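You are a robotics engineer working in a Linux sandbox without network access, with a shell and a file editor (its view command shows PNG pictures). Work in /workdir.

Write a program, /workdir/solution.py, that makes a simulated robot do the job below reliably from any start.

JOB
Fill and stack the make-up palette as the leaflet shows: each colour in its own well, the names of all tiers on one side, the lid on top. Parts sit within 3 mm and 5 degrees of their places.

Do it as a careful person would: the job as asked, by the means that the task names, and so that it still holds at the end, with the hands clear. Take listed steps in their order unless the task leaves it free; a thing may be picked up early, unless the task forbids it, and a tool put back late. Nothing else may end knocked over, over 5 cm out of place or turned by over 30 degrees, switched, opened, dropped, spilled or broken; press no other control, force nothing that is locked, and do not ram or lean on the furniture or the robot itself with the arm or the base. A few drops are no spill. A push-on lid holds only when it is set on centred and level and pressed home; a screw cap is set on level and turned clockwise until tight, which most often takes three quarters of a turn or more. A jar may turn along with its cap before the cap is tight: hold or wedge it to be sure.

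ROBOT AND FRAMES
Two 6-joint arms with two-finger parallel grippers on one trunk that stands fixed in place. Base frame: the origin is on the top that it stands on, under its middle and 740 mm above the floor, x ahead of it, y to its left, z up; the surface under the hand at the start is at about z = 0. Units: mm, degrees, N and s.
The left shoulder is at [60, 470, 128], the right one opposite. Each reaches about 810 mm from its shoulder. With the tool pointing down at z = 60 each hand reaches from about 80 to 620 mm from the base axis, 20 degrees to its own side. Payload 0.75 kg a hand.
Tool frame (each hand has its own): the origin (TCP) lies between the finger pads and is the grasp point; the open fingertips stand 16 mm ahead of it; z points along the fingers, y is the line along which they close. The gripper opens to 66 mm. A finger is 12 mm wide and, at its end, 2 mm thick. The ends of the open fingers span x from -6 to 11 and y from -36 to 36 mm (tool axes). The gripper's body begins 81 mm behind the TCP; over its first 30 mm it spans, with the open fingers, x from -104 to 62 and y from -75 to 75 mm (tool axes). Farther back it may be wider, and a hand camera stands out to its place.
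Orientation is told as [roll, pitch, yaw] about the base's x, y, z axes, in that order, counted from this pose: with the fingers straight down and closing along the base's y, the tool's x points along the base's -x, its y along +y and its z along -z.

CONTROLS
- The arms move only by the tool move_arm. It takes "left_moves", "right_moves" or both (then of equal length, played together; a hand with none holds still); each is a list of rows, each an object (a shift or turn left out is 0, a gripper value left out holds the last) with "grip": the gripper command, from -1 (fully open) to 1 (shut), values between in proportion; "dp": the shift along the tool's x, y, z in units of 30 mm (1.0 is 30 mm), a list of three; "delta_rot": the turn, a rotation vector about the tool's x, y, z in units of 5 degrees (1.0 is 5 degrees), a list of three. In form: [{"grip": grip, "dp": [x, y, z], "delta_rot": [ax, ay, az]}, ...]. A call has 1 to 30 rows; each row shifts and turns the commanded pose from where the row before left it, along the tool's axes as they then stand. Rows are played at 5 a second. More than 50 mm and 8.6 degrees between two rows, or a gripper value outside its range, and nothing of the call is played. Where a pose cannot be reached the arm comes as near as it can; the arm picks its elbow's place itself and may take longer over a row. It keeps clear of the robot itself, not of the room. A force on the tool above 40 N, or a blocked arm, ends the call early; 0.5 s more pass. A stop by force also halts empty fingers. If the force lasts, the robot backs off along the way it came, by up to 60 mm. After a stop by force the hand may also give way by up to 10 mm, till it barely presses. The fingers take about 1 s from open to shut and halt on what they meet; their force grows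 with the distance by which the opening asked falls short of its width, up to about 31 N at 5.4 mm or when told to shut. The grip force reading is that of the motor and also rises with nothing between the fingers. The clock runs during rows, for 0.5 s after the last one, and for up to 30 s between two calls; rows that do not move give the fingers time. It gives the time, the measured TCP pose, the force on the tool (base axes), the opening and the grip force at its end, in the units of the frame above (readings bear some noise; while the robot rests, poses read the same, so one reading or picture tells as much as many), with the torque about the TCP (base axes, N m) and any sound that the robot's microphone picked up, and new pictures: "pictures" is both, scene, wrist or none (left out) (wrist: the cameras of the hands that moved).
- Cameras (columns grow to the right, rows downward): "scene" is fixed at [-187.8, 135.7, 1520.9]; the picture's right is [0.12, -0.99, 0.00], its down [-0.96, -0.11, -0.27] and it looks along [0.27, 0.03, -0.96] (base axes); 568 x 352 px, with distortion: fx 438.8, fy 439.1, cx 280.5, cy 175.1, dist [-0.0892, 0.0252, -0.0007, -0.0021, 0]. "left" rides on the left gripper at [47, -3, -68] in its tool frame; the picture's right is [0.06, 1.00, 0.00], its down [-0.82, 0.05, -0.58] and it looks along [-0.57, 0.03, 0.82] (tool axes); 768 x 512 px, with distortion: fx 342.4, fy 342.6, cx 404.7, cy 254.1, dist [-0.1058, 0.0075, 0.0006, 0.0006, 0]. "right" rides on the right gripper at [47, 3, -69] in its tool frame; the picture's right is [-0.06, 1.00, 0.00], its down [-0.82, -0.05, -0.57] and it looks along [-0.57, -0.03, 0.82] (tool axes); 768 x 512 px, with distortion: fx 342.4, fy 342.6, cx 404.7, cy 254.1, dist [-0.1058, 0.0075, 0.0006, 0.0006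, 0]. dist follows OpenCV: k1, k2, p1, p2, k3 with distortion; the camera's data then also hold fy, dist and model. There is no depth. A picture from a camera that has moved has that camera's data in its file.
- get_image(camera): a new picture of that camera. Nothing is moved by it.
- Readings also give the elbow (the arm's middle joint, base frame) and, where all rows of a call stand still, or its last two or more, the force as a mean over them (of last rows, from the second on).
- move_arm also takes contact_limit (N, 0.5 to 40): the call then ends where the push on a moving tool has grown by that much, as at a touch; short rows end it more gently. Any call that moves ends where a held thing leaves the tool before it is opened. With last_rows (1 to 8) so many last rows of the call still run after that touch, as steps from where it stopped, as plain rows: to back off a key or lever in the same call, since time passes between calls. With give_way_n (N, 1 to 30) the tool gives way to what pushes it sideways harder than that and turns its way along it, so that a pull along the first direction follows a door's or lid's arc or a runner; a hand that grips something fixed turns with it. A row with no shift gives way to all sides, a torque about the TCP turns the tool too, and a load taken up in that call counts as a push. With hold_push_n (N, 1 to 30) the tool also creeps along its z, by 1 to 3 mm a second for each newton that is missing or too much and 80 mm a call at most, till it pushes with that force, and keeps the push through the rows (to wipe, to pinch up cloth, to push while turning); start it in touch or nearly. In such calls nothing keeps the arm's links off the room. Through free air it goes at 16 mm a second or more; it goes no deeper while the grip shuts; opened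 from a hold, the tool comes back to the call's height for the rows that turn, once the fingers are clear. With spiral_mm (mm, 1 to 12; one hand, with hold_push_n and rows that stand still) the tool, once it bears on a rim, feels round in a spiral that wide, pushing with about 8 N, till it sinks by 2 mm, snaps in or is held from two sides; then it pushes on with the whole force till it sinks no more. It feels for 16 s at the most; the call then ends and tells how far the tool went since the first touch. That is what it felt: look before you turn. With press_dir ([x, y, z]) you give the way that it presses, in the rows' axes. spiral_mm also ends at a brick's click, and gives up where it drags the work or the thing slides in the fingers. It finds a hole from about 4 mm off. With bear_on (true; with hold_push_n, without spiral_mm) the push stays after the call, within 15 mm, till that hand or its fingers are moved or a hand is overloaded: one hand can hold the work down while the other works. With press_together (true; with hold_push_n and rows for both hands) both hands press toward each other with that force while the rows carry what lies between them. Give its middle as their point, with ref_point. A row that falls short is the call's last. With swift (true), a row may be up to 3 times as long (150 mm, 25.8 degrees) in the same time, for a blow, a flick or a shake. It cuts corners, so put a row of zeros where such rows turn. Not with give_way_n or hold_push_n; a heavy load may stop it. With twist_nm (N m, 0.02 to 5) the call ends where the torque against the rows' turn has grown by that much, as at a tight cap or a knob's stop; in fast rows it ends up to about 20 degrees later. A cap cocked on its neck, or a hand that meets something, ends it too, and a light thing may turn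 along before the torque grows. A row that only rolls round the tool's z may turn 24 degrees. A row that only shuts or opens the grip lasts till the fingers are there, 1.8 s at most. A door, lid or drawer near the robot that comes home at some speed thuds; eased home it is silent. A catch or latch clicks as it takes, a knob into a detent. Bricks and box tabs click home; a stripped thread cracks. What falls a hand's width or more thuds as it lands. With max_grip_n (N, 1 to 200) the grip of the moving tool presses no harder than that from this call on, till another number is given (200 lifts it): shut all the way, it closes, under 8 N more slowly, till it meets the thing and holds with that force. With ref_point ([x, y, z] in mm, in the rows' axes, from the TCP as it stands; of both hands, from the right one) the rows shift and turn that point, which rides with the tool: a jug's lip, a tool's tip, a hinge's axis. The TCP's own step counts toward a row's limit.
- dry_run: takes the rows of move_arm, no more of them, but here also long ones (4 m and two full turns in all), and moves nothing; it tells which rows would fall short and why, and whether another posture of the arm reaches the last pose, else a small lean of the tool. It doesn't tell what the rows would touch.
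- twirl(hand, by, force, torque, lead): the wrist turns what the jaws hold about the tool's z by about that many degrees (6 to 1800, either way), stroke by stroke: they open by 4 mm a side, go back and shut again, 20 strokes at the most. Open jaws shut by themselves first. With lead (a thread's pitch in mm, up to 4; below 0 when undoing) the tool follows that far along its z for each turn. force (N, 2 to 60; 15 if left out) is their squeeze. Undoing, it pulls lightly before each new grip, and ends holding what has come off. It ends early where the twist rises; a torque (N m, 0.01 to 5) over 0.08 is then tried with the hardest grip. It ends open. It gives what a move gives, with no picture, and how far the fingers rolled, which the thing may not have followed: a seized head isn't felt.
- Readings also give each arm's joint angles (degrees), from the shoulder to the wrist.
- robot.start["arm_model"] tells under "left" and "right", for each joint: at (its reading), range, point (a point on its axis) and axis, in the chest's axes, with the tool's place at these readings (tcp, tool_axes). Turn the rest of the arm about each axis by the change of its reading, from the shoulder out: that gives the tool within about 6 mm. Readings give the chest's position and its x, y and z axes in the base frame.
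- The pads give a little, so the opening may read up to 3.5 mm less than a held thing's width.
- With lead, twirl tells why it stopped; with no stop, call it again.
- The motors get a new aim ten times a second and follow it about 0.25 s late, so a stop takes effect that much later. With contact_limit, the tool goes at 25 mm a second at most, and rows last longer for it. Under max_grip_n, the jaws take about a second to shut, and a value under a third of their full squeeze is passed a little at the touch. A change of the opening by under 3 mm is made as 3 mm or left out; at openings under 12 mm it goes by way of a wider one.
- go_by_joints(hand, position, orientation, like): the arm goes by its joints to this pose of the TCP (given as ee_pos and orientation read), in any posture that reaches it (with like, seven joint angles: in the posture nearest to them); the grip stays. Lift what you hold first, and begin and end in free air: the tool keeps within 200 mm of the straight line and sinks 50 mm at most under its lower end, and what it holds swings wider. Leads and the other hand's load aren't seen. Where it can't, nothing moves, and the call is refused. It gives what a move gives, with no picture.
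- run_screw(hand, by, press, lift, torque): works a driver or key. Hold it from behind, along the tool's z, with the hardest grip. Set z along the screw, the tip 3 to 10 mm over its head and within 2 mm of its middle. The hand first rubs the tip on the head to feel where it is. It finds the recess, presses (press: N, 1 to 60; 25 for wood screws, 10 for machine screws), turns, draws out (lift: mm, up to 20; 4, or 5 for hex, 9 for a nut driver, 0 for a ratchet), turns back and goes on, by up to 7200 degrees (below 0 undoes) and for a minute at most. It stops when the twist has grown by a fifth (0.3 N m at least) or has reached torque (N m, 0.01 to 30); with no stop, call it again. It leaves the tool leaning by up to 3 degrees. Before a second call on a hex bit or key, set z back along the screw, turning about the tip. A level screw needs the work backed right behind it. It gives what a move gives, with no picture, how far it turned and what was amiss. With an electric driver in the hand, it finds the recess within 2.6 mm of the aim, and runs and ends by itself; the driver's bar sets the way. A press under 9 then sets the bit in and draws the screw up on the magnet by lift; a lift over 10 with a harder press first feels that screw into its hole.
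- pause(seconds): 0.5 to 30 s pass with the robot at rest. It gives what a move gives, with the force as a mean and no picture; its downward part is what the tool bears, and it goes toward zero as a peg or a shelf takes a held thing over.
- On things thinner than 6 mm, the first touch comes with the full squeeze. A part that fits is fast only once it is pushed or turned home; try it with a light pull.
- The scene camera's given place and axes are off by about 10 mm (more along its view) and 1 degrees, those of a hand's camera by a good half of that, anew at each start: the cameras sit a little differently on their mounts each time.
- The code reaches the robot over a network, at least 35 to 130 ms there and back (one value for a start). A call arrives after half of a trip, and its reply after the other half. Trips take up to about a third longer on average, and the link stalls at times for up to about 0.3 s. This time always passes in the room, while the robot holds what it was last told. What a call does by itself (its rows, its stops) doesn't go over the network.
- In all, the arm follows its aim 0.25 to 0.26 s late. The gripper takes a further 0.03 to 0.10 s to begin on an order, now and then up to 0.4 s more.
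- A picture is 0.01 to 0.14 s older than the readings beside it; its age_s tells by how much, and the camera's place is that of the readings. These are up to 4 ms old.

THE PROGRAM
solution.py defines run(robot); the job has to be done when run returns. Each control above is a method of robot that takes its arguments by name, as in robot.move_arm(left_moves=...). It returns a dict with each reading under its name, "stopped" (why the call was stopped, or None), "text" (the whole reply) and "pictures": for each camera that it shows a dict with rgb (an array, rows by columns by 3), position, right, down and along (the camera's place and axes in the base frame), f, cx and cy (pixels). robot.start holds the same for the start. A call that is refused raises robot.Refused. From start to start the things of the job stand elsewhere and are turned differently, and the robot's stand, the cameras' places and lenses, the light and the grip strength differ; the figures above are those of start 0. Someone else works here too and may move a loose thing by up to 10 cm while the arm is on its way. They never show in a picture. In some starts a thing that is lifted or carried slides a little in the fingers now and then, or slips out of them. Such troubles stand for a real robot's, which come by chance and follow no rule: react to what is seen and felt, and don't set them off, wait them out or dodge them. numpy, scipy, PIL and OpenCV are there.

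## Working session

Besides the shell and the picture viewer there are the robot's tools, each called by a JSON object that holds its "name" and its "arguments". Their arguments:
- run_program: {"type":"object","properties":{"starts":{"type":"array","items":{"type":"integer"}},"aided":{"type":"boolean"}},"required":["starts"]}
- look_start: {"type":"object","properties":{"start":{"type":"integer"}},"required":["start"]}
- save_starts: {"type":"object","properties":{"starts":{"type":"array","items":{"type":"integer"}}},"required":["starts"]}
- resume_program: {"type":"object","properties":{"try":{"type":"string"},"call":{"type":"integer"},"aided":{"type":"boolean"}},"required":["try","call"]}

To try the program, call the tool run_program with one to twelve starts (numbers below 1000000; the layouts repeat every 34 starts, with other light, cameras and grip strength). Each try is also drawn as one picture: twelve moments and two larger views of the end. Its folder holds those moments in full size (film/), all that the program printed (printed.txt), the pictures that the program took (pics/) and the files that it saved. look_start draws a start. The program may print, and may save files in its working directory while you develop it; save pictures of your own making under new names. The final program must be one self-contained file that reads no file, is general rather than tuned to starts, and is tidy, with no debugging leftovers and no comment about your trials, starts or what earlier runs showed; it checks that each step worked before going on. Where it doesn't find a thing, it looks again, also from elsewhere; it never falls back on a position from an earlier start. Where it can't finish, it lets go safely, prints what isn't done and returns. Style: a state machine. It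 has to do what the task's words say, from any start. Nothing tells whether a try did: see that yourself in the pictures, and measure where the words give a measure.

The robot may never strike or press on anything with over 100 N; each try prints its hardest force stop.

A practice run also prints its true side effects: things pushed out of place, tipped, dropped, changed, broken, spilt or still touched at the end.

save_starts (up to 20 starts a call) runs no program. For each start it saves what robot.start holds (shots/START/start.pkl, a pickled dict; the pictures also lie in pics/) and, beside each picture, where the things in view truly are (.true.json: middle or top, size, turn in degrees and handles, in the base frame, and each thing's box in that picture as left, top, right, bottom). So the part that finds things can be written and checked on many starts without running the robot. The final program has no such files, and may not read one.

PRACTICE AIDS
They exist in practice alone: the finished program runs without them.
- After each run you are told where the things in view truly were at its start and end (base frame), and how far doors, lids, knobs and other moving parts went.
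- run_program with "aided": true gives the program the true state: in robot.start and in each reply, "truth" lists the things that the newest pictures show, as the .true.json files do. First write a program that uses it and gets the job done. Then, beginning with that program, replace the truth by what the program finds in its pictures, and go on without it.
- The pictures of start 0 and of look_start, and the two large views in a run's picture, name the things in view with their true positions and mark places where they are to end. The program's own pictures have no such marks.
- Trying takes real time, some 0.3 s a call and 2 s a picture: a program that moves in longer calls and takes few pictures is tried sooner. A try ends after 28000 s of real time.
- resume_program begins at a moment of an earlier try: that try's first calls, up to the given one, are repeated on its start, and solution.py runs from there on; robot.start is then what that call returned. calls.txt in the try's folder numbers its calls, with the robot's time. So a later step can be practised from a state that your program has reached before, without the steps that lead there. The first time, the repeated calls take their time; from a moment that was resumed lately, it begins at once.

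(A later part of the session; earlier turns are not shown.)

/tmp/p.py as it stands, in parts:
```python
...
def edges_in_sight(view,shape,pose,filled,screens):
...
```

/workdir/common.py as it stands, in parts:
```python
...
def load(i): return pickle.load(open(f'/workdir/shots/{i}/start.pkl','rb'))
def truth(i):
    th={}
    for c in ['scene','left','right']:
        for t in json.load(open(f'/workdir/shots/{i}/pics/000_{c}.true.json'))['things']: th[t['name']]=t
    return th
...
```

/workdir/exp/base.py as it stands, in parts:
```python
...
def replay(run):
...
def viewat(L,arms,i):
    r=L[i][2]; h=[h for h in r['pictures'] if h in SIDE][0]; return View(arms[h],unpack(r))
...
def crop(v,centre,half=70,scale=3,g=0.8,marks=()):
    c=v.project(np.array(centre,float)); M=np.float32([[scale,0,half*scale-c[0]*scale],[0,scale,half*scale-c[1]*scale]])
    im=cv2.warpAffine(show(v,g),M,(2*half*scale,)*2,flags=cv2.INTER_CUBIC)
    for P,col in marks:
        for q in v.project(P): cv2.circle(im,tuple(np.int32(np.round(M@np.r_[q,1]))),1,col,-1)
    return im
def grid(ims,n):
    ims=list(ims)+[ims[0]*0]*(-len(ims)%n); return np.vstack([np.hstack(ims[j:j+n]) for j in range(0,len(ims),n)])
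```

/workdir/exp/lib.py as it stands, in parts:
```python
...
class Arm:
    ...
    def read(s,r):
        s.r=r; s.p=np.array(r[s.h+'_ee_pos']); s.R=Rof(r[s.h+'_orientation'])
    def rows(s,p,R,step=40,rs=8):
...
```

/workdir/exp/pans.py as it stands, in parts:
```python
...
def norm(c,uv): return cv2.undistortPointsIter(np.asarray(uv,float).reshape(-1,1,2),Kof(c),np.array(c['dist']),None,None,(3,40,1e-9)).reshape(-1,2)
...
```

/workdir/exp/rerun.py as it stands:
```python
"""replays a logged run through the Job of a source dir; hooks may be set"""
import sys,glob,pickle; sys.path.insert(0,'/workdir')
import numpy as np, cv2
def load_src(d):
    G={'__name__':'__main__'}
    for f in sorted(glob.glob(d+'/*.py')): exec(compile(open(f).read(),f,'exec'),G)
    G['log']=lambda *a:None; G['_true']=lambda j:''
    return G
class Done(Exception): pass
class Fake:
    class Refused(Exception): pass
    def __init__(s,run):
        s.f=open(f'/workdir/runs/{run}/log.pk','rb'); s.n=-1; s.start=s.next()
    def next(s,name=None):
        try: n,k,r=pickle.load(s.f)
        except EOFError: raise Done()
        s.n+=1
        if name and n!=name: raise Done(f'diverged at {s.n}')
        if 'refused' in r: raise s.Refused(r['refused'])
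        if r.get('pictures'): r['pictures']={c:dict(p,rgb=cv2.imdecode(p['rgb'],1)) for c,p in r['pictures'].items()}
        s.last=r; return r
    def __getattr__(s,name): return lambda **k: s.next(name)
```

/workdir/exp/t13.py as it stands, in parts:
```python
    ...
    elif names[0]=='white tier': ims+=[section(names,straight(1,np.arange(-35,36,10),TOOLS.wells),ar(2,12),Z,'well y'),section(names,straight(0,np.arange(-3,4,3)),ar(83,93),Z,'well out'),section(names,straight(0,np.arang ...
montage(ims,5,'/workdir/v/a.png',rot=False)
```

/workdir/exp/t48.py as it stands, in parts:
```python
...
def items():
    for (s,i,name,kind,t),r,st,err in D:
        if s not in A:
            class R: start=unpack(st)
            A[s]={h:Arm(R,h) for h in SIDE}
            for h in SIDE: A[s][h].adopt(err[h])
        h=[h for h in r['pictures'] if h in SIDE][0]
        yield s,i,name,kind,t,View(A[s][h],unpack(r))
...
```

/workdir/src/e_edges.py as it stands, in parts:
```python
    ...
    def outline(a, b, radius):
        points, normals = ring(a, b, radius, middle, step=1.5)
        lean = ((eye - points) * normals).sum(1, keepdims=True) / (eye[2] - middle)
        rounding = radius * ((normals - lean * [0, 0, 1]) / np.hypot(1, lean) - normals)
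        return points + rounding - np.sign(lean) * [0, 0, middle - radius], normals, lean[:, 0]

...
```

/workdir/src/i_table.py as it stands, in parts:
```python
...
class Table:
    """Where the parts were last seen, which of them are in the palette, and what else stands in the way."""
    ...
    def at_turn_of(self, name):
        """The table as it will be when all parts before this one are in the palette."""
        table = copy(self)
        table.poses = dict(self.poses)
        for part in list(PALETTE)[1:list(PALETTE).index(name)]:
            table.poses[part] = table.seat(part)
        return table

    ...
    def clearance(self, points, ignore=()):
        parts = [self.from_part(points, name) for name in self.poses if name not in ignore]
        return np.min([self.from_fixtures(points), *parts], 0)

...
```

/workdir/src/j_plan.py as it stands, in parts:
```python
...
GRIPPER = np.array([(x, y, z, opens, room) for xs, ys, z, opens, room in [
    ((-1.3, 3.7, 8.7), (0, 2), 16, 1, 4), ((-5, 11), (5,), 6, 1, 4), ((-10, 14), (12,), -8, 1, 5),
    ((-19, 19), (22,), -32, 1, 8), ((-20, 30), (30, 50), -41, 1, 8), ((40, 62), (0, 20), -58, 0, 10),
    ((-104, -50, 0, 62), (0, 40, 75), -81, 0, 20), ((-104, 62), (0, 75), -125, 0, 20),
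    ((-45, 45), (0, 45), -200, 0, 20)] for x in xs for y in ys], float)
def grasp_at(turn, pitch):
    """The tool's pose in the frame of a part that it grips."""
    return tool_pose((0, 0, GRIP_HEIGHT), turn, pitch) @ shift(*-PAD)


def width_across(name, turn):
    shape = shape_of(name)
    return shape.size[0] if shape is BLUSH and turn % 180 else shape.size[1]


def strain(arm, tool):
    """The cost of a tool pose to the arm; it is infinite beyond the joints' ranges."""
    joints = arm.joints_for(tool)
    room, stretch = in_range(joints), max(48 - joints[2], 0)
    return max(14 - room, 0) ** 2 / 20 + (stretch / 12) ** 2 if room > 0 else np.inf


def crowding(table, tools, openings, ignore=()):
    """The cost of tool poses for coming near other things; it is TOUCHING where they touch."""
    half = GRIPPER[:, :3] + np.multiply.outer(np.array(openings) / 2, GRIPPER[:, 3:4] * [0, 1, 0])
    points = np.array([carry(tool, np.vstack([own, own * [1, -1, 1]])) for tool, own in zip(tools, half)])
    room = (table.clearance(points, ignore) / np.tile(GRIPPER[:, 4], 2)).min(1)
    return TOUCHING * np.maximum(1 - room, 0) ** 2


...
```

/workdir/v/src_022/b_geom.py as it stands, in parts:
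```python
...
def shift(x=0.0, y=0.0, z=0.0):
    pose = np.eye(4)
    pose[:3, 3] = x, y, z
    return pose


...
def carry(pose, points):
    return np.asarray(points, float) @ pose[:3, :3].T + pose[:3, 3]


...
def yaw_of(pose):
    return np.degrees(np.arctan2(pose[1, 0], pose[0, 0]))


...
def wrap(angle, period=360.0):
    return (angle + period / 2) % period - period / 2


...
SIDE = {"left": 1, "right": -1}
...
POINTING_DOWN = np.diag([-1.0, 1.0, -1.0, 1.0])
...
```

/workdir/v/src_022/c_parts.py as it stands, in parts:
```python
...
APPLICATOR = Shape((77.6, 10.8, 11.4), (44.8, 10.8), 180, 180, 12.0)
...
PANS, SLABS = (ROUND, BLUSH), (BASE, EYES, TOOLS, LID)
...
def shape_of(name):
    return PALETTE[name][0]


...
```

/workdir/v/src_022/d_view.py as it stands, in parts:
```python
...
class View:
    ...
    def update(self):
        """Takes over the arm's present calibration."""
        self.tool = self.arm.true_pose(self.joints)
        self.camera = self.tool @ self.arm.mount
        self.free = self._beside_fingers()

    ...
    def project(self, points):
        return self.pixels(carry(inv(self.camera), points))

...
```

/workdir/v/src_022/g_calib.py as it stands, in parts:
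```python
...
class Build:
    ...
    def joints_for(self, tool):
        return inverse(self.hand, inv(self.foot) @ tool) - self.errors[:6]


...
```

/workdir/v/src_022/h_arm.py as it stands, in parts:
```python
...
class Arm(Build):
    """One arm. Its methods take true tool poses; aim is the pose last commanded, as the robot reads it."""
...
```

{"name": "run_program", "arguments": {"starts": [15,16,17,18,19,20], "aided": true}}

```text
start 15: the program ran to its end; ended at 1147 s after 432 calls; force stops 0; side effects: none; picture: runs/023_start15/film.png
truly, at the start (base frame, mm): palette base middle [319.0, 85.0, 11.0], turned -86.0 degrees; pink blush pan middle [143.0, -56.0, 5.0], turned 107.0 degrees; beige blush pan middle [409.0, 145.0, 5.0], turned -80.0 degrees; orange blush pan middle [495.0, 159.0, 5.0], turned 8.0 degrees; pink palette tier middle [177.0, 230.0, 11.0], turned 179.0 degrees; cream eyeshadow pan middle [171.0, 151.0, 6.0], turned 103.0 degrees; yellow eyeshadow pan middle [492.0, -39.0, 6.0], turned 145.0 degrees; orange eyeshadow pan middle [441.0, 390.0, 6.0], turned -164.0 degrees; red eyeshadow pan middle [574.0, -236.0, 6.0], turned -62.0 degrees; brown eyeshadow pan middle [528.0, -127.0, 6.0], turned -83.0 degrees; teal palette tier middle [342.0, 348.0, 11.0], turned -77.0 degrees; silver eyeshadow pan middle [248.0, 77.0, 6.0], turned 71.0 degrees; green eyeshadow pan middle [179.0, 316.0, 6.0], turned 22.0 degrees; blue eyeshadow pan middle [544.0, 340.0, 6.0], turned -45.0 degrees; purple eyeshadow pan middle [442.0, 274.0, 6.0], turned 88.0 degrees; black eyeshadow pan middle [459.0, -164.0, 6.0], turned -90.0 degrees
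truly, at the end (base frame, mm): palette base middle [319.0, 85.0, 11.0], turned -86.0 degrees; pink palette tier middle [319.0, 86.0, 27.0], turned -87.0 degrees; teal palette tier middle [319.0, 86.0, 43.0], turned -87.0 degrees; white palette tier middle [320.0, 87.0, 59.0], turned -86.0 degrees; palette lid middle [320.0, 87.0, 72.0], turned 94.0 degrees; face tissues box middle [700.0, -530.0, 60.0], turned -81.0 degrees
calls 432 real 1006
F [1.3, -4.3, 8.6]
RELEASE lid [call 428]
CHECK lid [call 430]
  check [ 0.36 -0.12 -0.01] tilt 0.7 high 1.2 q 0.86 TRUE?
CHOOSE lid [call 431]
FINISH lid [call 431]
The palette is filled and closed.

start 16: the program ran to its end; ended at 1015 s after 374 calls; force stops 0; side effects: none; picture: runs/023_start16/film.png
truly, at the start (base frame, mm): palette base middle [313.0, 84.0, 11.0], turned -95.0 degrees; pink blush pan middle [471.0, 82.0, 5.0], turned -167.0 degrees; beige blush pan middle [470.0, -166.0, 5.0], turned 52.0 degrees; orange blush pan middle [192.0, 231.0, 5.0], turned 35.0 degrees; pink palette tier middle [277.0, 311.0, 11.0], turned -90.0 degrees; cream eyeshadow pan middle [431.0, 154.0, 6.0], turned -61.0 degrees; yellow eyeshadow pan middle [289.0, -92.0, 6.0], turned -13.0 degrees; orange eyeshadow pan middle [334.0, 447.0, 6.0], turned 144.0 degrees; red eyeshadow pan middle [407.0, -27.0, 6.0], turned 6.0 degrees; brown eyeshadow pan middle [141.0, -91.0, 6.0], turned 63.0 degrees; teal palette tier middle [355.0, 310.0, 11.0], turned -90.0 degrees; silver eyeshadow pan middle [508.0, -258.0, 6.0], turned 41.0 degrees; green eyeshadow pan middle [369.0, -87.0, 6.0], turned 134.0 degrees; blue eyeshadow pan middle [392.0, 58.0, 6.0], turned 122.0 degrees; purple eyeshadow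 pan middle [428.0, 263.0, 6.0], turned -115.0 degrees; black eyeshadow pan middle [176.0, -260.0, 6.0], turned -114.0 degrees
truly, at the end (base frame, mm): palette base middle [313.0, 84.0, 11.0], turned -94.0 degrees; pink palette tier middle [314.0, 84.0, 27.0], turned -94.0 degrees; teal palette tier middle [314.0, 84.0, 43.0], turned -94.0 degrees; white palette tier middle [315.0, 85.0, 59.0], turned -94.0 degrees; eyeshadow applicator middle [318.0, 131.0, 69.0], turned -94.0 degrees; eyeshadow applicator middle [311.0, 38.0, 69.0], turned -94.0 degrees; palette lid middle [315.0, 85.0, 72.0], turned -95.0 degrees; face tissues box middle [700.0, -530.0, 60.0], turned -81.0 degrees
calls 374 real 907
 F [4.1, 6.4, 4.0]
RELEASE lid [call 370]
CHECK lid [call 372]
  check [-0.17  1.33  0.05] tilt 0.5 high 1.0 q 0.86 TRUE?
CHOOSE lid [call 373]
FINISH lid [call 373]
The palette is filled and closed.

start 17: the program ran to its end; ended at 386 s after 126 calls; force stops 0; side effects: none; picture: runs/023_start17/film.png
truly, at the start (base frame, mm): palette base middle [276.0, 88.0, 11.0], turned -172.0 degrees; pink blush pan middle [513.0, 385.0, 5.0], turned 81.0 degrees; beige blush pan middle [450.0, 209.0, 5.0], turned -134.0 degrees; orange blush pan middle [508.0, 285.0, 5.0], turned 110.0 degrees; pink palette tier middle [264.0, 394.0, 11.0], turned -101.0 degrees; cream eyeshadow pan middle [85.0, 349.0, 6.0], turned -61.0 degrees; yellow eyeshadow pan middle [82.0, 12.0, 6.0], turned 74.0 degrees; orange eyeshadow pan middle [512.0, 174.0, 6.0], turned -39.0 degrees; red eyeshadow pan middle [564.0, -192.0, 6.0], turned -57.0 degrees; brown eyeshadow pan middle [285.0, 215.0, 6.0], turned 14.0 degrees; teal palette tier middle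 [401.0, 439.0, 11.0], turned -83.0 degrees; silver eyeshadow pan middle [454.0, 58.0, 6.0], turned -26.0 degrees; green eyeshadow pan middle [372.0, 300.0, 6.0], turned -150.0 degrees; blue eyeshadow pan middle [180.0, 267.0, 6.0], turned 63.0 degrees; purple eyeshadow pan middle [357.0, 225.0, 6.0], turned 68.0 degrees; black eyeshadow pan middle [223.0, 188.0, 6.0], turned 58.0 degrees
truly, at the end (base frame, mm): palette base middle [276.0, 88.0, 11.0], turned -172.0 degrees; pink palette tier middle [275.0, 88.0, 27.0], turned -172.0 degrees; cream eyeshadow pan middle [85.0, 349.0, 6.0], turned -61.0 degrees; yellow eyeshadow pan middle [82.0, 12.0, 6.0], turned 74.0 degrees; orange eyeshadow pan middle [512.0, 174.0, 6.0], turned -39.0 degrees; red eyeshadow pan middle [564.0, -192.0, 6.0], turned -57.0 degrees; brown eyeshadow pan middle [285.0, 215.0, 6.0], turned 14.0 degrees; teal palette tier middle [401.0, 439.0, 11.0], turned -83.0 degrees; silver eyeshadow pan middle [454.0, 58.0, 6.0], turned -26.0 degrees; green eyeshadow pan middle [372.0, 300.0, 6.0], turned -150.0 degrees; blue eyeshadow pan middle [180.0, 267.0, 6.0], turned 63.0 degrees; purple eyeshadow pan middle [357.0, 225.0, 6.0], turned 68.0 degrees; black eyeshadow pan middle [223.0, 188.0, 6.0], turned 58.0 degrees; white palette tier middle [183.0, -210.0, 11.0], turned -110.0 degrees; eyeshadow applicator middle [462.0, -36.0, 5.0], turned 154.0 degrees; eyeshadow applicator middle [538.0, -139.0, 5.0], turned 3.0 degrees
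calls 126 real 384
[call 124]
Not in place: cream pan, yellow pan, orange pan, red pan, brown pan, teal tier, silver pan, green pan, blue pan, purple pan, black pan, white tier, first applicator, second applicator, lid

start 18: the program ran to its end; ended at 978 s after 366 calls; force stops 0; side effects: none; picture: runs/023_start18/film.png
truly, at the start (base frame, mm): palette base middle [310.0, 169.0, 11.0], turned -89.0 degrees; pink blush pan middle [499.0, 210.0, 5.0], turned 12.0 degrees; beige blush pan middle [603.0, 426.0, 5.0], turned -57.0 degrees; orange blush pan middle [274.0, 353.0, 5.0], turned 154.0 degrees; pink palette tier middle [458.0, 447.0, 11.0], turned -96.0 degrees; cream eyeshadow pan middle [230.0, 166.0, 6.0], turned -5.0 degrees; yellow eyeshadow pan middle [232.0, 105.0, 6.0], turned 47.0 degrees; orange eyeshadow pan middle [208.0, 235.0, 6.0], turned -172.0 degrees; red eyeshadow pan middle [450.0, 148.0, 6.0], turned 23.0 degrees; brown eyeshadow pan middle [174.0, 323.0, 6.0], turned 100.0 degrees; teal palette tier middle [357.0, 441.0, 11.0], turned -86.0 degrees; silver eyeshadow pan middle [141.0, 3.0, 6.0], turned 90.0 degrees; green eyeshadow pan middle [398.0, 197.0, 6.0], turned 139.0 degrees; blue eyeshadow pan middle [453.0, -145.0, 6.0], turned -51.0 degrees; purple eyeshadow pan middle [587.0, 500.0, 6.0], turned 136.0 degrees; black eyeshadow pan middle [291.0, -4.0, 6.0], turned -92.0 degrees
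truly, at the end (base frame, mm): palette base middle [310.0, 169.0, 11.0], turned -89.0 degrees; pink palette tier middle [310.0, 169.0, 27.0], turned -89.0 degrees; teal palette tier middle [309.0, 168.0, 43.0], turned -89.0 degrees; white palette tier middle [309.0, 168.0, 59.0], turned -89.0 degrees; palette lid middle [309.0, 168.0, 72.0], turned 91.0 degrees; face tissues box middle [700.0, -430.0, 60.0], turned -81.0 degrees
calls 366 real 866
 [1.8, -2.4, 13.6]
RELEASE lid [call 362]
CHECK lid [call 364]
  check [ 0.52 -0.6   0.03] tilt 0.3 high 0.5 q 0.86 TRUE?
CHOOSE lid [call 365]
FINISH lid [call 365]
The palette is filled and closed.

start 19: the program ran to its end; ended at 1106 s after 402 calls; force stops 0; side effects: none; picture: runs/023_start19/film.png
truly, at the start (base frame, mm): palette base middle [292.0, -67.0, 11.0], turned -96.0 degrees; pink blush pan middle [442.0, 62.0, 5.0], turned 91.0 degrees; beige blush pan middle [430.0, 135.0, 5.0], turned 24.0 degrees; orange blush pan middle [310.0, 164.0, 5.0], turned 24.0 degrees; pink palette tier middle [167.0, 107.0, 11.0], turned 69.0 degrees; cream eyeshadow pan middle [392.0, 282.0, 6.0], turned -75.0 degrees; yellow eyeshadow pan middle [206.0, -54.0, 6.0], turned -86.0 degrees; orange eyeshadow pan middle [494.0, 1.0, 6.0], turned -98.0 degrees; red eyeshadow pan middle [402.0, -140.0, 6.0], turned 81.0 degrees; brown eyeshadow pan middle [543.0, 244.0, 6.0], turned -162.0 degrees; teal palette tier middle [221.0, 329.0, 11.0], turned -15.0 degrees; silver eyeshadow pan middle [468.0, -66.0, 6.0], turned -24.0 degrees; green eyeshadow pan middle [155.0, -119.0, 6.0], turned 127.0 degrees; blue eyeshadow pan middle [384.0, -214.0, 6.0], turned -66.0 degrees; purple eyeshadow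 pan middle [404.0, -38.0, 6.0], turned -55.0 degrees; black eyeshadow pan middle [392.0, -403.0, 6.0], turned 163.0 degrees
truly, at the end (base frame, mm): palette base middle [292.0, -67.0, 11.0], turned -96.0 degrees; pink palette tier middle [292.0, -67.0, 27.0], turned -96.0 degrees; teal palette tier middle [293.0, -66.0, 43.0], turned -96.0 degrees; white palette tier middle [293.0, -67.0, 59.0], turned -96.0 degrees; eyeshadow applicator middle [289.0, -114.0, 69.0], turned -96.0 degrees; eyeshadow applicator middle [297.0, -20.0, 69.0], turned 85.0 degrees; palette lid middle [293.0, -67.0, 72.0], turned -96.0 degrees; pen pot middle [700.0, 530.0, 50.0], turned -99.0 degrees; face tissues box middle [700.0, -630.0, 60.0], turned -81.0 degrees
calls 402 real 1010
 F [0.5, 1.7, 3.6]
RELEASE lid [call 398]
CHECK lid [call 400]
  check [-0.06 -0.12  0.07] tilt 0.6 high 1.1 q 0.86 TRUE?
CHOOSE lid [call 401]
FINISH lid [call 401]
The palette is filled and closed.

start 20: the program ran to its end; ended at 961 s after 346 calls; force stops 0; side effects: none; picture: runs/023_start20/film.png
truly, at the start (base frame, mm): palette base middle [275.0, 0.0, 11.0], turned -90.0 degrees; pink blush pan middle [436.0, -32.0, 5.0], turned 140.0 degrees; beige blush pan middle [357.0, 83.0, 5.0], turned -159.0 degrees; orange blush pan middle [397.0, 414.0, 5.0], turned -145.0 degrees; pink palette tier middle [113.0, 128.0, 11.0], turned -172.0 degrees; cream eyeshadow pan middle [312.0, 233.0, 6.0], turned 89.0 degrees; yellow eyeshadow pan middle [452.0, -107.0, 6.0], turned 176.0 degrees; orange eyeshadow pan middle [368.0, 347.0, 6.0], turned 16.0 degrees; red eyeshadow pan middle [149.0, 8.0, 6.0], turned 176.0 degrees; brown eyeshadow pan middle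 [163.0, 52.0, 6.0], turned 178.0 degrees; teal palette tier middle [214.0, 301.0, 11.0], turned 89.0 degrees; silver eyeshadow pan middle [376.0, -187.0, 6.0], turned -93.0 degrees; green eyeshadow pan middle [168.0, -53.0, 6.0], turned -108.0 degrees; blue eyeshadow pan middle [394.0, -132.0, 6.0], turned -55.0 degrees; purple eyeshadow pan middle [31.0, 225.0, 6.0], turned -76.0 degrees; black eyeshadow pan middle [91.0, -40.0, 6.0], turned 43.0 degrees
truly, at the end (base frame, mm): palette base middle [275.0, 0.0, 11.0], turned -90.0 degrees; pink palette tier middle [275.0, 0.0, 27.0], turned -90.0 degrees; teal palette tier middle [275.0, 0.0, 43.0], turned -90.0 degrees; silver eyeshadow pan middle [274.0, 73.0, 54.0], turned -168.0 degrees; green eyeshadow pan middle [275.0, 37.0, 54.0], turned 12.0 degrees; blue eyeshadow pan middle [275.0, 1.0, 54.0], turned 138.0 degrees; purple eyeshadow pan middle [275.0, -36.0, 54.0], turned -121.0 degrees; black eyeshadow pan middle [276.0, -73.0, 54.0], turned -14.0 degrees; white palette tier middle [276.0, 1.0, 59.0], turned -90.0 degrees; palette lid middle [276.0, 1.0, 72.0], turned -90.0 degrees; face tissues box middle [650.0, -580.0, 60.0], turned -81.0 degrees; pen pot middle [650.0, 580.0, 50.0], turned -99.0 degrees
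calls 346 real 837
.0 F [1.0, 3.5, 12.6]
RELEASE lid [call 342]
CHECK lid [call 344]
  check [0.5  1.05 0.12] tilt 0.3 high 0.6 q 0.86 TRUE?
CHOOSE lid [call 345]
FINISH lid [call 345]
The palette is filled and closed.
```

```bash
cd /workdir && python3 exp/sumry.py 023 | cut -c1-170
```

```text
023_start15 calls 431 relays 2
   INSPECT@48 pink blush: the fingers are not at the right height
   INSPECT@53 pink blush: the fingers are not at the right height
   INSPECT@128 yellow pan: the fingers are not at the right height
   CHECK@184 brown pan: it does not sit in its place
   ~silver pan@223 held [ 0.81 -1.08  0.88] [-2.82 -1.6   0.  ] slid 2.1 q 0.5 opening 25.9
   !silver pan@229 check [ 0.19 -0.19  1.14] tilt 13.8 high 4.3 q 0.86 TRUE [0.8 0.  0. ] yaw -82 tilt 10
   CHECK@229 silver pan: it does not sit in its place
   ~silver pan@237 held [ 0.17 -0.08  1.77] [ 0.15 -5.55 -0.01] slid 3.1 q 0.56 opening 25.9
   ALIGN@237 silver pan: it does not sit well in the fingers
   INSPECT@353 first applicator: the fingers are not at the right height
   ~first applicator@360 held [ 5.02 -0.03  3.61] [0.01 0.89 0.01] slid 6.6 q 0.73 opening 10.4
   LOWER@360 first applicator: it does not sit well in the fingers
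   ~second applicator@395 held [-1.95 -0.05  1.08] [ 0.01 -0.08  0.1 ] slid 2.3 q 0.63 opening 10.4
   ~lid@424 held [ 2.36  0.05 -0.58] [-0.01  0.48  0.01] slid 2.8 q 0.86 opening 53.6
   FINISH@431 The palette is filled and closed.
023_start16 calls 373 relays 2
   APPROACH@104 cream pan: the cream pan is not where it was
   INSPECT@225 green pan: the fingers are not at the right height
   INSPECT@230 green pan: the fingers are not at the right height
   ALIGN@236 green pan: it does not sit well in the fingers
   !second applicator@358 check [ 0.23 -1.15 -0.03] tilt 1.5 high 1.0 q 0.8 TRUE [-94.1  -0.3   0. ] yaw 0 tilt 0
   FINISH@373 The palette is filled and closed.
023_start17 calls 124 relays 0
   PREPARE@106 cream pan: it cannot be gripped where it is thought to be
   PREPARE@108 cream pan: it cannot be gripped where it is thought to be
   PREPARE@110 cream pan: it cannot be gripped where it is thought to be
   PREPARE@112 cream pan: it cannot be gripped where it is thought to be
   PREPARE@114 cream pan: it cannot be gripped where it is thought to be
   PREPARE@116 cream pan: it cannot be gripped where it is thought to be
   PREPARE@118 cream pan: it cannot be gripped where it is thought to be
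   PREPARE@120 cream pan: it cannot be gripped where it is thought to be
   PREPARE@122 cream pan: it cannot be gripped where it is thought to be
   PREPARE@124 cream pan: it cannot be gripped where it is thought to be
   FINISH@124 Not in place: cream pan, yellow pan, orange pan, red pan, brown pan, teal tier, silver pan, green pan, blue pa
023_start18 calls 365 relays 2
   ~silver pan@190 held [ 0.12  1.54 -0.42] [ 4.62  0.11 -0.01] slid 2.2 q 0.47 opening 25.8
   ~first applicator@288 held [-3.75 -0.04  3.59] [ 0.01 -0.39 -0.2 ] slid 5.4 q 0.62 opening 10.3
   LOWER@288 first applicator: it does not go down
   ~first applicator@298 held [ 3.05  0.02 -0.29] [-0.01 -4.36  0.06] slid 4.5 q 0.6 opening 10.3
   CHECK@305 first applicator: it does not sit in its place
   ~second applicator@331 held [ 0.4  -0.06 -0.73] [ 0.02  2.42 -0.04] slid 2.4 q 0.62 opening 10.3
   FINISH@365 The palette is filled and closed.
023_start19 calls 401 relays 2
   INSPECT@62 beige blush: the fingers are not at the right height
   APPROACH@148 orange pan: the orange pan is not where it was
   CHECK@338 first applicator: it does not sit in its place
   ~second applicator@363 held [ 1.06  0.03 -0.28] [-0.01  2.36  0.06] slid 2.1 q 0.71 opening 10.1
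   CHECK@371 second applicator: it does not sit in its place
   FINISH@401 The palette is filled and closed.
023_start20 calls 345 relays 0
   INSPECT@47 pink blush: the fingers are not at the right height
   ~first applicator@291 held [-3.11 -0.08  2.42] [ 0.03 -0.29  0.04] slid 4.1 q 0.67 opening 10.3
   LOWER@291 first applicator: it does not sit well in the fingers
   !first applicator@315 check [0.15 1.07 0.17] tilt 3.3 high 2.3 q 0.79 TRUE [329. 298. -64.] yaw -54 tilt 0
   FINISH@345 The palette is filled and closed.
at grasp 124 xy [0.59 1.35 2.5 ] z [-4.73 -2.43 -0.45  0.4   2.33]
gripped 124 xy [0.45 1.49 2.34] z [-1.82 -0.34  0.72  2.56  5.  ]
down 154 xy [0.59 1.4  2.8 ] z [-0.59 -0.16  0.69  2.91  5.55]
stages [  0 125  18   4   7] slid [0.   0.2  2.35]
```

```bash
cd /workdir && cat > /tmp/h.py <<'E'
exec(open('/workdir/exp/rerun.py').read())
import io,contextlib
src=sys.argv[1]
for run in sys.argv[2:]:
    G=load_src(src); R=Fake(run); G['REC']=R
    Job=G['Job']; rec=[]; tabs=[]
    fh=Job.follow_held; ins=Job.inspect; ch=Job.choose
    def follow_held(s,view): rec.append(('held',R.n,s.name,s.held.copy(),s.plan.turn)); return fh(s,view)
    def inspect(s): rec.append(('grip',R.n,s.name,s.held.copy(),s.plan.turn)); return ins(s)
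    def choose(s):
        if not tabs: tabs.append(1); pickle.dump(dict(s.table.__dict__),open(f'/workdir/v/table_{run}.pkl','wb')); pickle.dump({a.hand:a.errors for a in s.arms},open(f'/workdir/v/err_{run}.pkl','wb'))
        return ch(s)
    Job.follow_held=follow_held; Job.inspect=inspect; Job.choose=choose
    with contextlib.redirect_stdout(io.StringIO()):
        try: Job(R).run()
        except Done as e: print(e,file=sys.stderr)
    pickle.dump(rec,open(f'/workdir/v/held_{run}.pkl','wb')); print(run,R.n,len(rec))
E
cp /tmp/h.py exp/hook.py; cp -r src v/src_023; export OMP_NUM_THREADS=1; time (timeout 560 python3 exp/hook.py v/src_023 023_start15 023_start16 023_start17 & timeout 560 python3 exp/hook.py v/src_023 023_start18 023_start19 023_start20; wait)
```

```text
023_start18 366 64
023_start19 402 66
023_start20 346 61
023_start15 432 74
023_start16 374 63
023_start17 126 12
real	2m32.415s
user	4m57.039s
sys	0m1.691s
```

View /workdir/runs/023_start17/film.png

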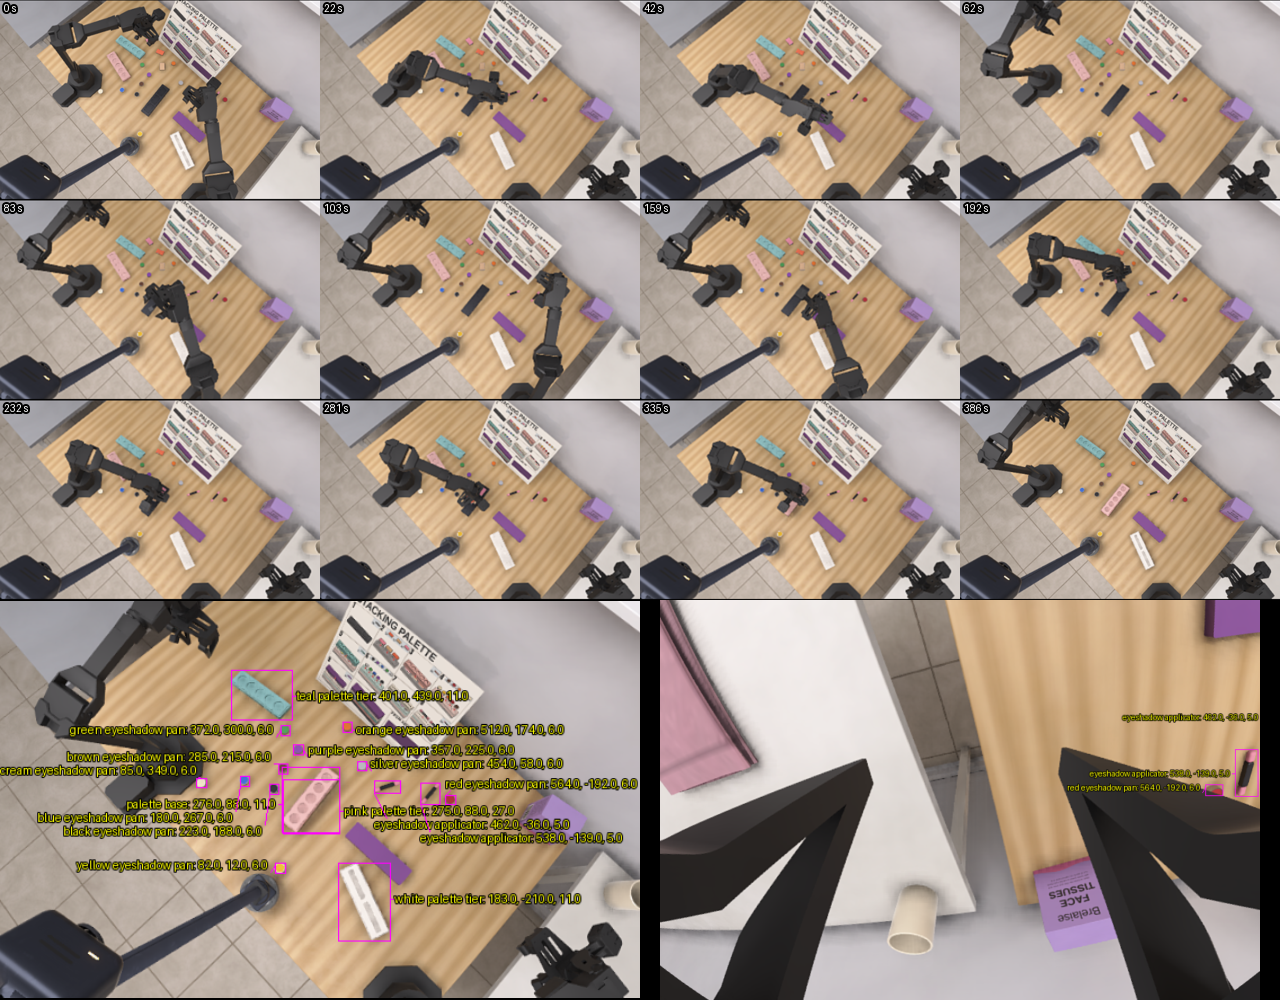

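```bash
cd /workdir/exp && cat > /tmp/a.py <<'E'
exec(open('/workdir/exp/base.py').read())
class R: start=load(0)
arms=[Arm(R,h) for h in SIDE]
def look(run,name,n=6):
    tb=Table.__new__(Table); tb.__dict__.update(pickle.load(open(f'../v/table_{run}.pkl','rb'))); tb=tb.at_turn_of(name)
    pose=tb.poses[name]; rows=[]; print(run,name,pose[:2,3])
    for pitch in range(-45,46,5):
        for turn in range(0,360,shape_of(name).step):
            tool=pose@grasp_at(turn,pitch); op=width_across(name,turn)+14
            c=crowding(tb,[tool],[op],[name])[0]
            half=GRIPPER[:,:3]+GRIPPER[:,3:4]*[0,op/2,0]; P=np.vstack([half,half*[1,-1,1]]); room=tb.clearance(carry(tool,P),[name])/np.tile(GRIPPER[:,4],2)
            for a in arms:
                s=max(strain(a,tool),strain(a,shift(z=50)@tool))
                if s<np.inf: rows.append((c+s,a.hand,pitch,round(wrap(yaw_of(tool@POINTING_DOWN))),round(c,1),round(s,1),P[room.argmin()],a.joints_for(tool).round()))
    for r in sorted(rows,key=lambda r:r[0])[:n]: print('  ',*r[1:])
look('023_start17','cream pan'); look('023_start17','yellow pan',4); look('022_start3','yellow pan',4);look('022_start8','yellow pan',3); look('022_start13','second applicator',3)
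E
python3 /tmp/a.py; python3 - <<'E'
import sys; sys.path.insert(0,'/workdir')
from common import *
R=[]
for s in range(34):
    for n,t in truth(s).items():
        if 'pan' in n or 'tier' in n or 'applic' in n:
            c=np.array(t['centre'][:2]); R.append((min(np.hypot(*(c-[60,470])),np.hypot(*(c-[60,-470]))),np.hypot(*c),s,n[:12],c))
print([(round(r[0]),r[2],r[3]) for r in sorted(R,key=lambda r:r[0])[:10]])
print([(round(r[1]),r[2],r[3]) for r in sorted(R,key=lambda r:r[1])[:10]])
print([(round(r[0]),r[2],r[3]) for r in sorted(R,key=lambda r:-r[0])[:5]], 'max x',[(r[4],r[2]) for r in sorted(R,key=lambda r:-r[4][0])[:5]])
E
```

```text
023_start17 cream pan [ 88.64 351.73]
   left 20 -78 0.0 0.0 [ 62.   0. -81.] [-77. -11. 150.   0.  61.   1.]
   left 25 -93 0.0 0.0 [ 62. -40. -81.] [-84.  -7. 148.   4.  64.   7.]
   left 25 -78 0.0 0.0 [ 62.   0. -81.] [-77.  -7. 147.   0.  64.   1.]
   left 25 -63 0.0 0.0 [ 62.  40. -81.] [-71.  -7. 148.  -4.  64.  -5.]
   left 30 -93 0.0 0.0 [ 62. -40. -81.] [-84.  -2. 145.   5.  67.   6.]
   left 30 -78 0.0 0.0 [-104.   75.  -81.] [-77.  -2. 145.   0.  67.   1.]
023_start17 yellow pan [82.9  14.06]
   right 40 -46 0.1 0.0 [-104.    0.  -81.] [ 73.  25. 108.  58.  41.  75.]
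   left 20 14 0.1 0.0 [-104.   40.  -81.] [-78.  28.  94. -23.  60. -79.]
   right 20 14 0.1 0.0 [-104.   40.  -81.] [79. 39. 74. 19. 76. 60.]
   left 20 -1 0.1 0.0 [-104.   40.  -81.] [-78.  31.  88. -21.  67. -67.]
022_start3 yellow pan [ 650.52 -108.57]
   right 40 -131 0.0 0.0 [-104.  -40.  -81.] [ 27.  53.  55.  23.  37. 144.]
   right 45 -131 0.0 0.0 [-50.   0. -81.] [ 27.  51.  61.  33.  29. 134.]
   right 35 -131 0.0 0.2 [ 62. -40. -81.] [ 28.  56.  47.  17.  45. 150.]
   right 45 -116 0.0 0.2 [-50. -40. -81.] [ 23.  56.  51.  42.  44. 116.]
022_start8 yellow pan [ 554.84 -232.4 ]
   right -45 69 0.0 0.0 [ 62.  75. -81.] [  13.   33.   94.   62.   42. -100.]
   right -40 54 0.0 0.0 [ 62.  40. -81.] [ 17.  29.  99.  54.  28. -80.]
   right -40 69 0.0 0.0 [-104.  -75.  -81.] [ 14.  33.  92.  52.  42. -91.]
022_start13 second applicator [ 549.77 -145.14]
   right -40 107 0.0 0.0 [-104.  -75.  -81.] [ 20.  54.  53.  41.  76. -98.]
   right 35 -73 0.0 0.0 [ 62.  75. -81.] [21. 53. 52. 36. 75. 84.]
   right 40 -73 0.0 0.0 [ 62.  75. -81.] [20. 54. 53. 42. 76. 81.]
[(124, 17, 'cream eyesha'), (145, 9, 'cream eyesha'), (165, 13, 'cream eyesha'), (167, 1, 'pink palette'), (170, 1, 'purple eyesh'), (170, 9, 'pink palette'), (178, 21, 'pink palette'), (179, 22, 'pink palette'), (185, 12, 'pink palette'), (186, 18, 'brown eyesha')]
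[(83, 17, 'yellow eyesh'), (99, 20, 'black eyesha'), (112, 33, 'silver eyesh'), (113, 23, 'silver eyesh'), (118, 8, 'cream eyesha'), (124, 5, 'black eyesha'), (126, 22, 'black eyesha'), (135, 23, 'brown eyesha'), (137, 30, 'black eyesha'), (141, 18, 'silver eyesh')]
[(690, 3, 'yellow eyesh'), (640, 25, 'beige blush '), (639, 19, 'orange eyesh'), (635, 1, 'silver eyesh'), (632, 10, 'orange eyesh')] max x [(array([ 648., -108.]), 3), (array([618., 332.]), 28), (array([ 613., -223.]), 2), (array([613., 200.]), 5), (array([ 612., -285.]), 24)]
```

```bash
cd /workdir && cat > /tmp/c.py <<'E'
exec(open('/workdir/exp/base.py').read())
ims=[]
for run,lo,hi in (('023_start15',360,362),('023_start18',288,290),('023_start20',291,293)):
    L,arms=replay(run); rec=pickle.load(open(f'/workdir/v/held_{run}.pkl','rb'))
    for kind,i,name,held,turn in rec:
        if kind=='grip': h0=held; i0=i
        if lo<i<=hi and kind=='held':
            print(run,i0,i,name)
            for k in (i0,i):
                v=viewat(L,arms,k); p=v.tool@h0
                pts,_=edges_in_sight(v,APPLICATOR,p,(),())
                ims.append(crop(v,carry(p,[0,0,11]),130,2,0.6,[(carry(p,pts),(0,255,0))]))
cv2.imwrite('/workdir/v/a.png',grid([ims[k] for k in (0,2,4,1,3,5)],3))
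E
timeout 550 python3 /tmp/c.py
```

```text
023_start15 358 362 first applicator
023_start18 285 290 first applicator
023_start20 289 293 first applicator
```

View /workdir/v/a.png

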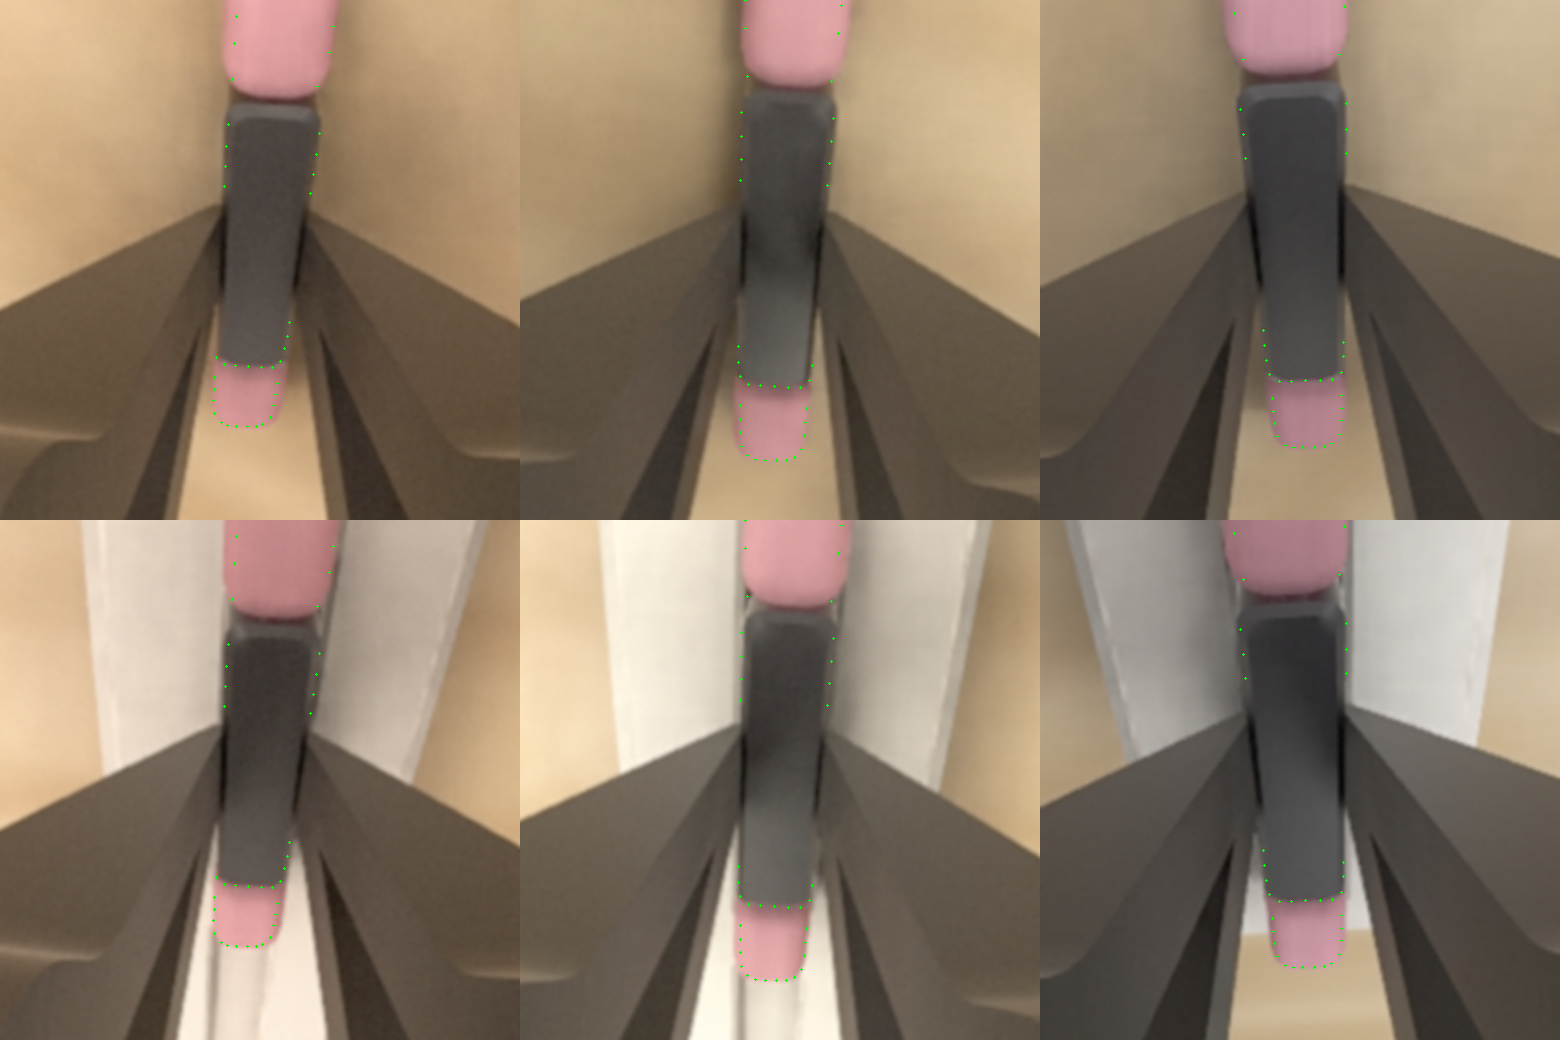

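```bash
cd /workdir && cat > /tmp/d.py <<'E'
exec(open('/workdir/exp/base.py').read())
log=lambda *a:None
def gm(v):
    r=np.sqrt(v.rgb+8); return np.sqrt(np.sqrt((cv2.Sobel(r,-1,1,0)**2+cv2.Sobel(r,-1,0,1)**2).sum(2)))
for run in sys.argv[1:]:
    L,arms=replay(run); rec=pickle.load(open(f'/workdir/v/held_{run}.pkl','rb'))
    for kind,i,name,held,*_ in rec:
        v=viewat(L,arms,i); sh=shape_of(name)
        if kind=='grip':
            g0=gm(v); m=np.zeros(g0.shape,np.uint8); p=v.tool@held
            cv2.fillConvexPoly(m,cv2.convexHull(np.int32(v.project(carry(p,sh.outline(0.3,sh.size[2]-(3 if sh in SLABS else 0)))))),1)
            m=(m>0)&(cv2.erode(v.free,np.ones((5,5)))>0); ys,xs=np.nonzero(m); a=g0[ys,xs]; a=a-a.mean(); continue
        g=gm(v); S=np.zeros((41,7))
        for j,dy in enumerate(range(-20,21)):
            for k,dx in enumerate(range(-3,4)):
                b=g[np.clip(ys+dy,0,511),np.clip(xs+dx,0,767)]; S[j,k]=(a@b)/np.linalg.norm(a)/np.linalg.norm(b-b.mean())
        j,k=np.unravel_index(S.argmax(),S.shape)
        if (j,k)!=(20,3) or S.max()<0.6: print(run,i,name,'shift',k-3,j-20,S.max().round(2),'at zero',S[20,3].round(2))
E
export OMP_NUM_THREADS=1; timeout 550 python3 /tmp/d.py 023_start15 023_start16 023_start18 022_start3 > /tmp/o1 & timeout 550 python3 /tmp/d.py 023_start19 023_start20 022_start14 022_start8 022_start13 >/tmp/o2; wait; cat /tmp/o1 /tmp/o2
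```

```text
023_start15 238 silver pan shift 1 0 0.7 at zero 0.7
023_start15 299 purple pan shift 1 0 0.85 at zero 0.85
023_start15 425 lid shift 0 2 0.66 at zero 0.65
023_start15 427 lid shift 0 2 0.63 at zero 0.62
023_start16 115 cream pan shift 1 0 0.69 at zero 0.69
023_start16 366 lid shift 0 2 0.3 at zero 0.26
023_start16 368 lid shift 0 2 0.28 at zero 0.24
023_start18 191 silver pan shift -1 0 0.7 at zero 0.7
023_start18 193 silver pan shift -1 0 0.7 at zero 0.7
023_start18 246 purple pan shift 1 0 0.87 at zero 0.87
023_start18 290 first applicator shift 1 0 0.61 at zero 0.6
023_start18 299 first applicator shift 1 0 0.57 at zero 0.56
023_start18 301 first applicator shift 1 0 0.49 at zero 0.49
023_start18 317 first applicator shift 1 0 0.71 at zero 0.7
023_start18 359 lid shift 0 2 0.48 at zero 0.45
023_start18 361 lid shift 0 2 0.5 at zero 0.47
022_start3 127 yellow pan shift -1 0 0.82 at zero 0.82
022_start3 144 yellow pan shift 0 -1 0.85 at zero 0.85
022_start3 175 red pan shift 1 0 0.87 at zero 0.87
022_start3 177 red pan shift 1 0 0.87 at zero 0.87
023_start19 334 first applicator shift -2 0 0.59 at zero 0.57
023_start19 348 first applicator shift 1 0 0.61 at zero 0.58
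023_start19 350 first applicator shift 1 0 0.63 at zero 0.6
023_start19 395 lid shift 0 2 0.47 at zero 0.44
023_start19 397 lid shift 0 2 0.46 at zero 0.43
023_start20 338 lid shift 0 1 0.69 at zero 0.69
022_start14 298 black pan shift 0 -3 0.8 at zero 0.39
022_start14 300 black pan shift 0 -3 0.78 at zero 0.35
022_start8 59 pink blush shift 0 2 0.82 at zero 0.8
022_start8 130 yellow pan shift -1 0 0.89 at zero 0.89
022_start8 132 yellow pan shift -1 0 0.9 at zero 0.9
```

```bash
cd /workdir && for s in 15 16 19 20; do grep -B4 -A7 "not at the right height" runs/023_start$s/out.txt | grep -v "^INSPECT\|^LIFT\|^ALIGN\|stands" | cut -c1-130 | head -24; echo; done | grep -v "^--" | head -64
```

```text
  sight pink blush [146.33 -54.42  -0.05] 107.6 moved [0.03 0.07 0.17] tilt 0.0 q 1.0 True
  at grasp [ 0.12 -0.07 -2.74]
  gripped 29.2 [ 0.41 -0.04  3.11] [ 0.09 -0.22  0.03] q 0.72 tips 2.8
pink blush: the fingers are not at the right height
GRASP pink blush [call 50]
  sight pink blush [146.71 -54.44  -0.29] 107.3 moved [-0.62 -0.15 -0.61] tilt 0.0 q 1.0 True
  at grasp [-0.16  0.95 -2.71]
  gripped 29.2 [-1.21  0.02  3.19] [ 0.33  0.17 -0.01] q 0.78 tips 2.7
pink blush: the fingers are not at the right height
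GRASP pink blush [call 55]
  sight pink blush [147.04 -54.59  -0.12] 107.5 moved [-0.42 -0.25 -0.33] tilt 0.0 q 1.0 True
  at grasp [-0.39  0.29 -2.67]
  gripped 29.2 [ 0.71 -0.04  3.04] [ 0.02 -0.1   0.02] q 0.72 tips 2.9
  sight yellow pan [496.39 -37.05  -0.64] 114.4 moved [-0.15 -0.05 -0.13] tilt 0.0 q 1.0 True
  at grasp [-0.33  0.12 -1.13]
  gripped 25.9 [-0.5  -0.88  2.75] [ 0.58 -0.41 -0.09] q 0.67 tips 1.1
yellow pan: the fingers are not at the right height
GRASP yellow pan [call 130]
  sight yellow pan [496.29 -37.72  -0.7 ] 114.4 moved [-0.14  0.23 -0.37] tilt 0.0 q 1.0 True
  at grasp [ 0.99  0.96 -0.23]
  gripped 25.9 [0.43 0.72 0.15] [ 0.66 -0.37  0.16] q 0.69 tips 3.7
  sight first applicator [260.66 -70.77  -0.4 ] 139.0 moved [ 0.02  0.06 -0.16] tilt 0.0 q 0.7 True

  sight green pan [366.23 -88.33  -0.16] 20.9 moved [-0.04  0.06  0.15] tilt 0.0 q 0.97 True
  at grasp [ 0.15  1.14 -4.15]
  gripped 25.9 [-0.22 -1.75  4.41] [-1.87  0.04  0.06] q 0.72 tips 0.1
green pan: the fingers are not at the right height
GRASP green pan [call 227]
  sight green pan [367.64 -88.3   -0.09] 20.9 moved [ 0.   -0.06 -0.75] tilt 0.0 q 1.0 True
  at grasp [-0.57  0.91 -4.02]
  gripped 25.9 [-0.03 -1.03  4.88] [-1.41 -0.03  0.05] q 0.72 tips -0.5
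green pan: the fingers are not at the right height
GRASP green pan [call 232]
  sight green pan [367.07 -88.31  -0.04] 20.9 moved [-0.57 -0.11 -0.69] tilt 0.0 q 1.0 True
  at grasp [ 0.21  0.32 -4.36]
  gripped 25.9 [-0.11 -1.19  4.87] [-1.57 -0.16 -0.45] q 0.72 tips -0.5

  sight beige blush [430.53 136.39  -0.32] 24.3 moved [ 0.31  0.   -0.18] tilt 0.0 q 1.0 True
  at grasp [-0.43  1.63 -1.97]
  gripped 29.4 [-0.68  0.07  2.29] [ 0.09  0.22 -0.05] q 0.75 tips 2.8
beige blush: the fingers are not at the right height
GRASP beige blush [call 64]
  sight beige blush [429.7  137.92  -0.28] 24.1 moved [-0.15 -0.27 -0.38] tilt 0.0 q 1.0 True
  at grasp [-0.38  1.1  -1.1 ]
  gripped 29.4 [-0.81  0.14  1.45] [ 0.62  0.66 -0.04] q 0.72 tips 3.5

  sight pink blush [436.24 -31.64  -0.08] 140.1 moved [ 0.3  -0.01 -0.01] tilt 0.0 q 1.0 True
  at grasp [-0.79 -1.28 -4.73]
  gripped 29.3 [ 0.19 -0.02  5.  ] [-0.32 -0.16 -0.12] q 0.72 tips 0.0
pink blush: the fingers are not at the right height
GRASP pink blush [call 49]
  sight pink blush [435.35 -32.61   0.13] 139.5 moved [0.06 0.09 0.04] tilt 0.0 q 1.0 True
  at grasp [ 0.4   1.31 -1.36]
  gripped 29.3 [-0.63  0.03 -0.93] [-0.    0.05 -0.12] q 0.78 tips 6.1
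```

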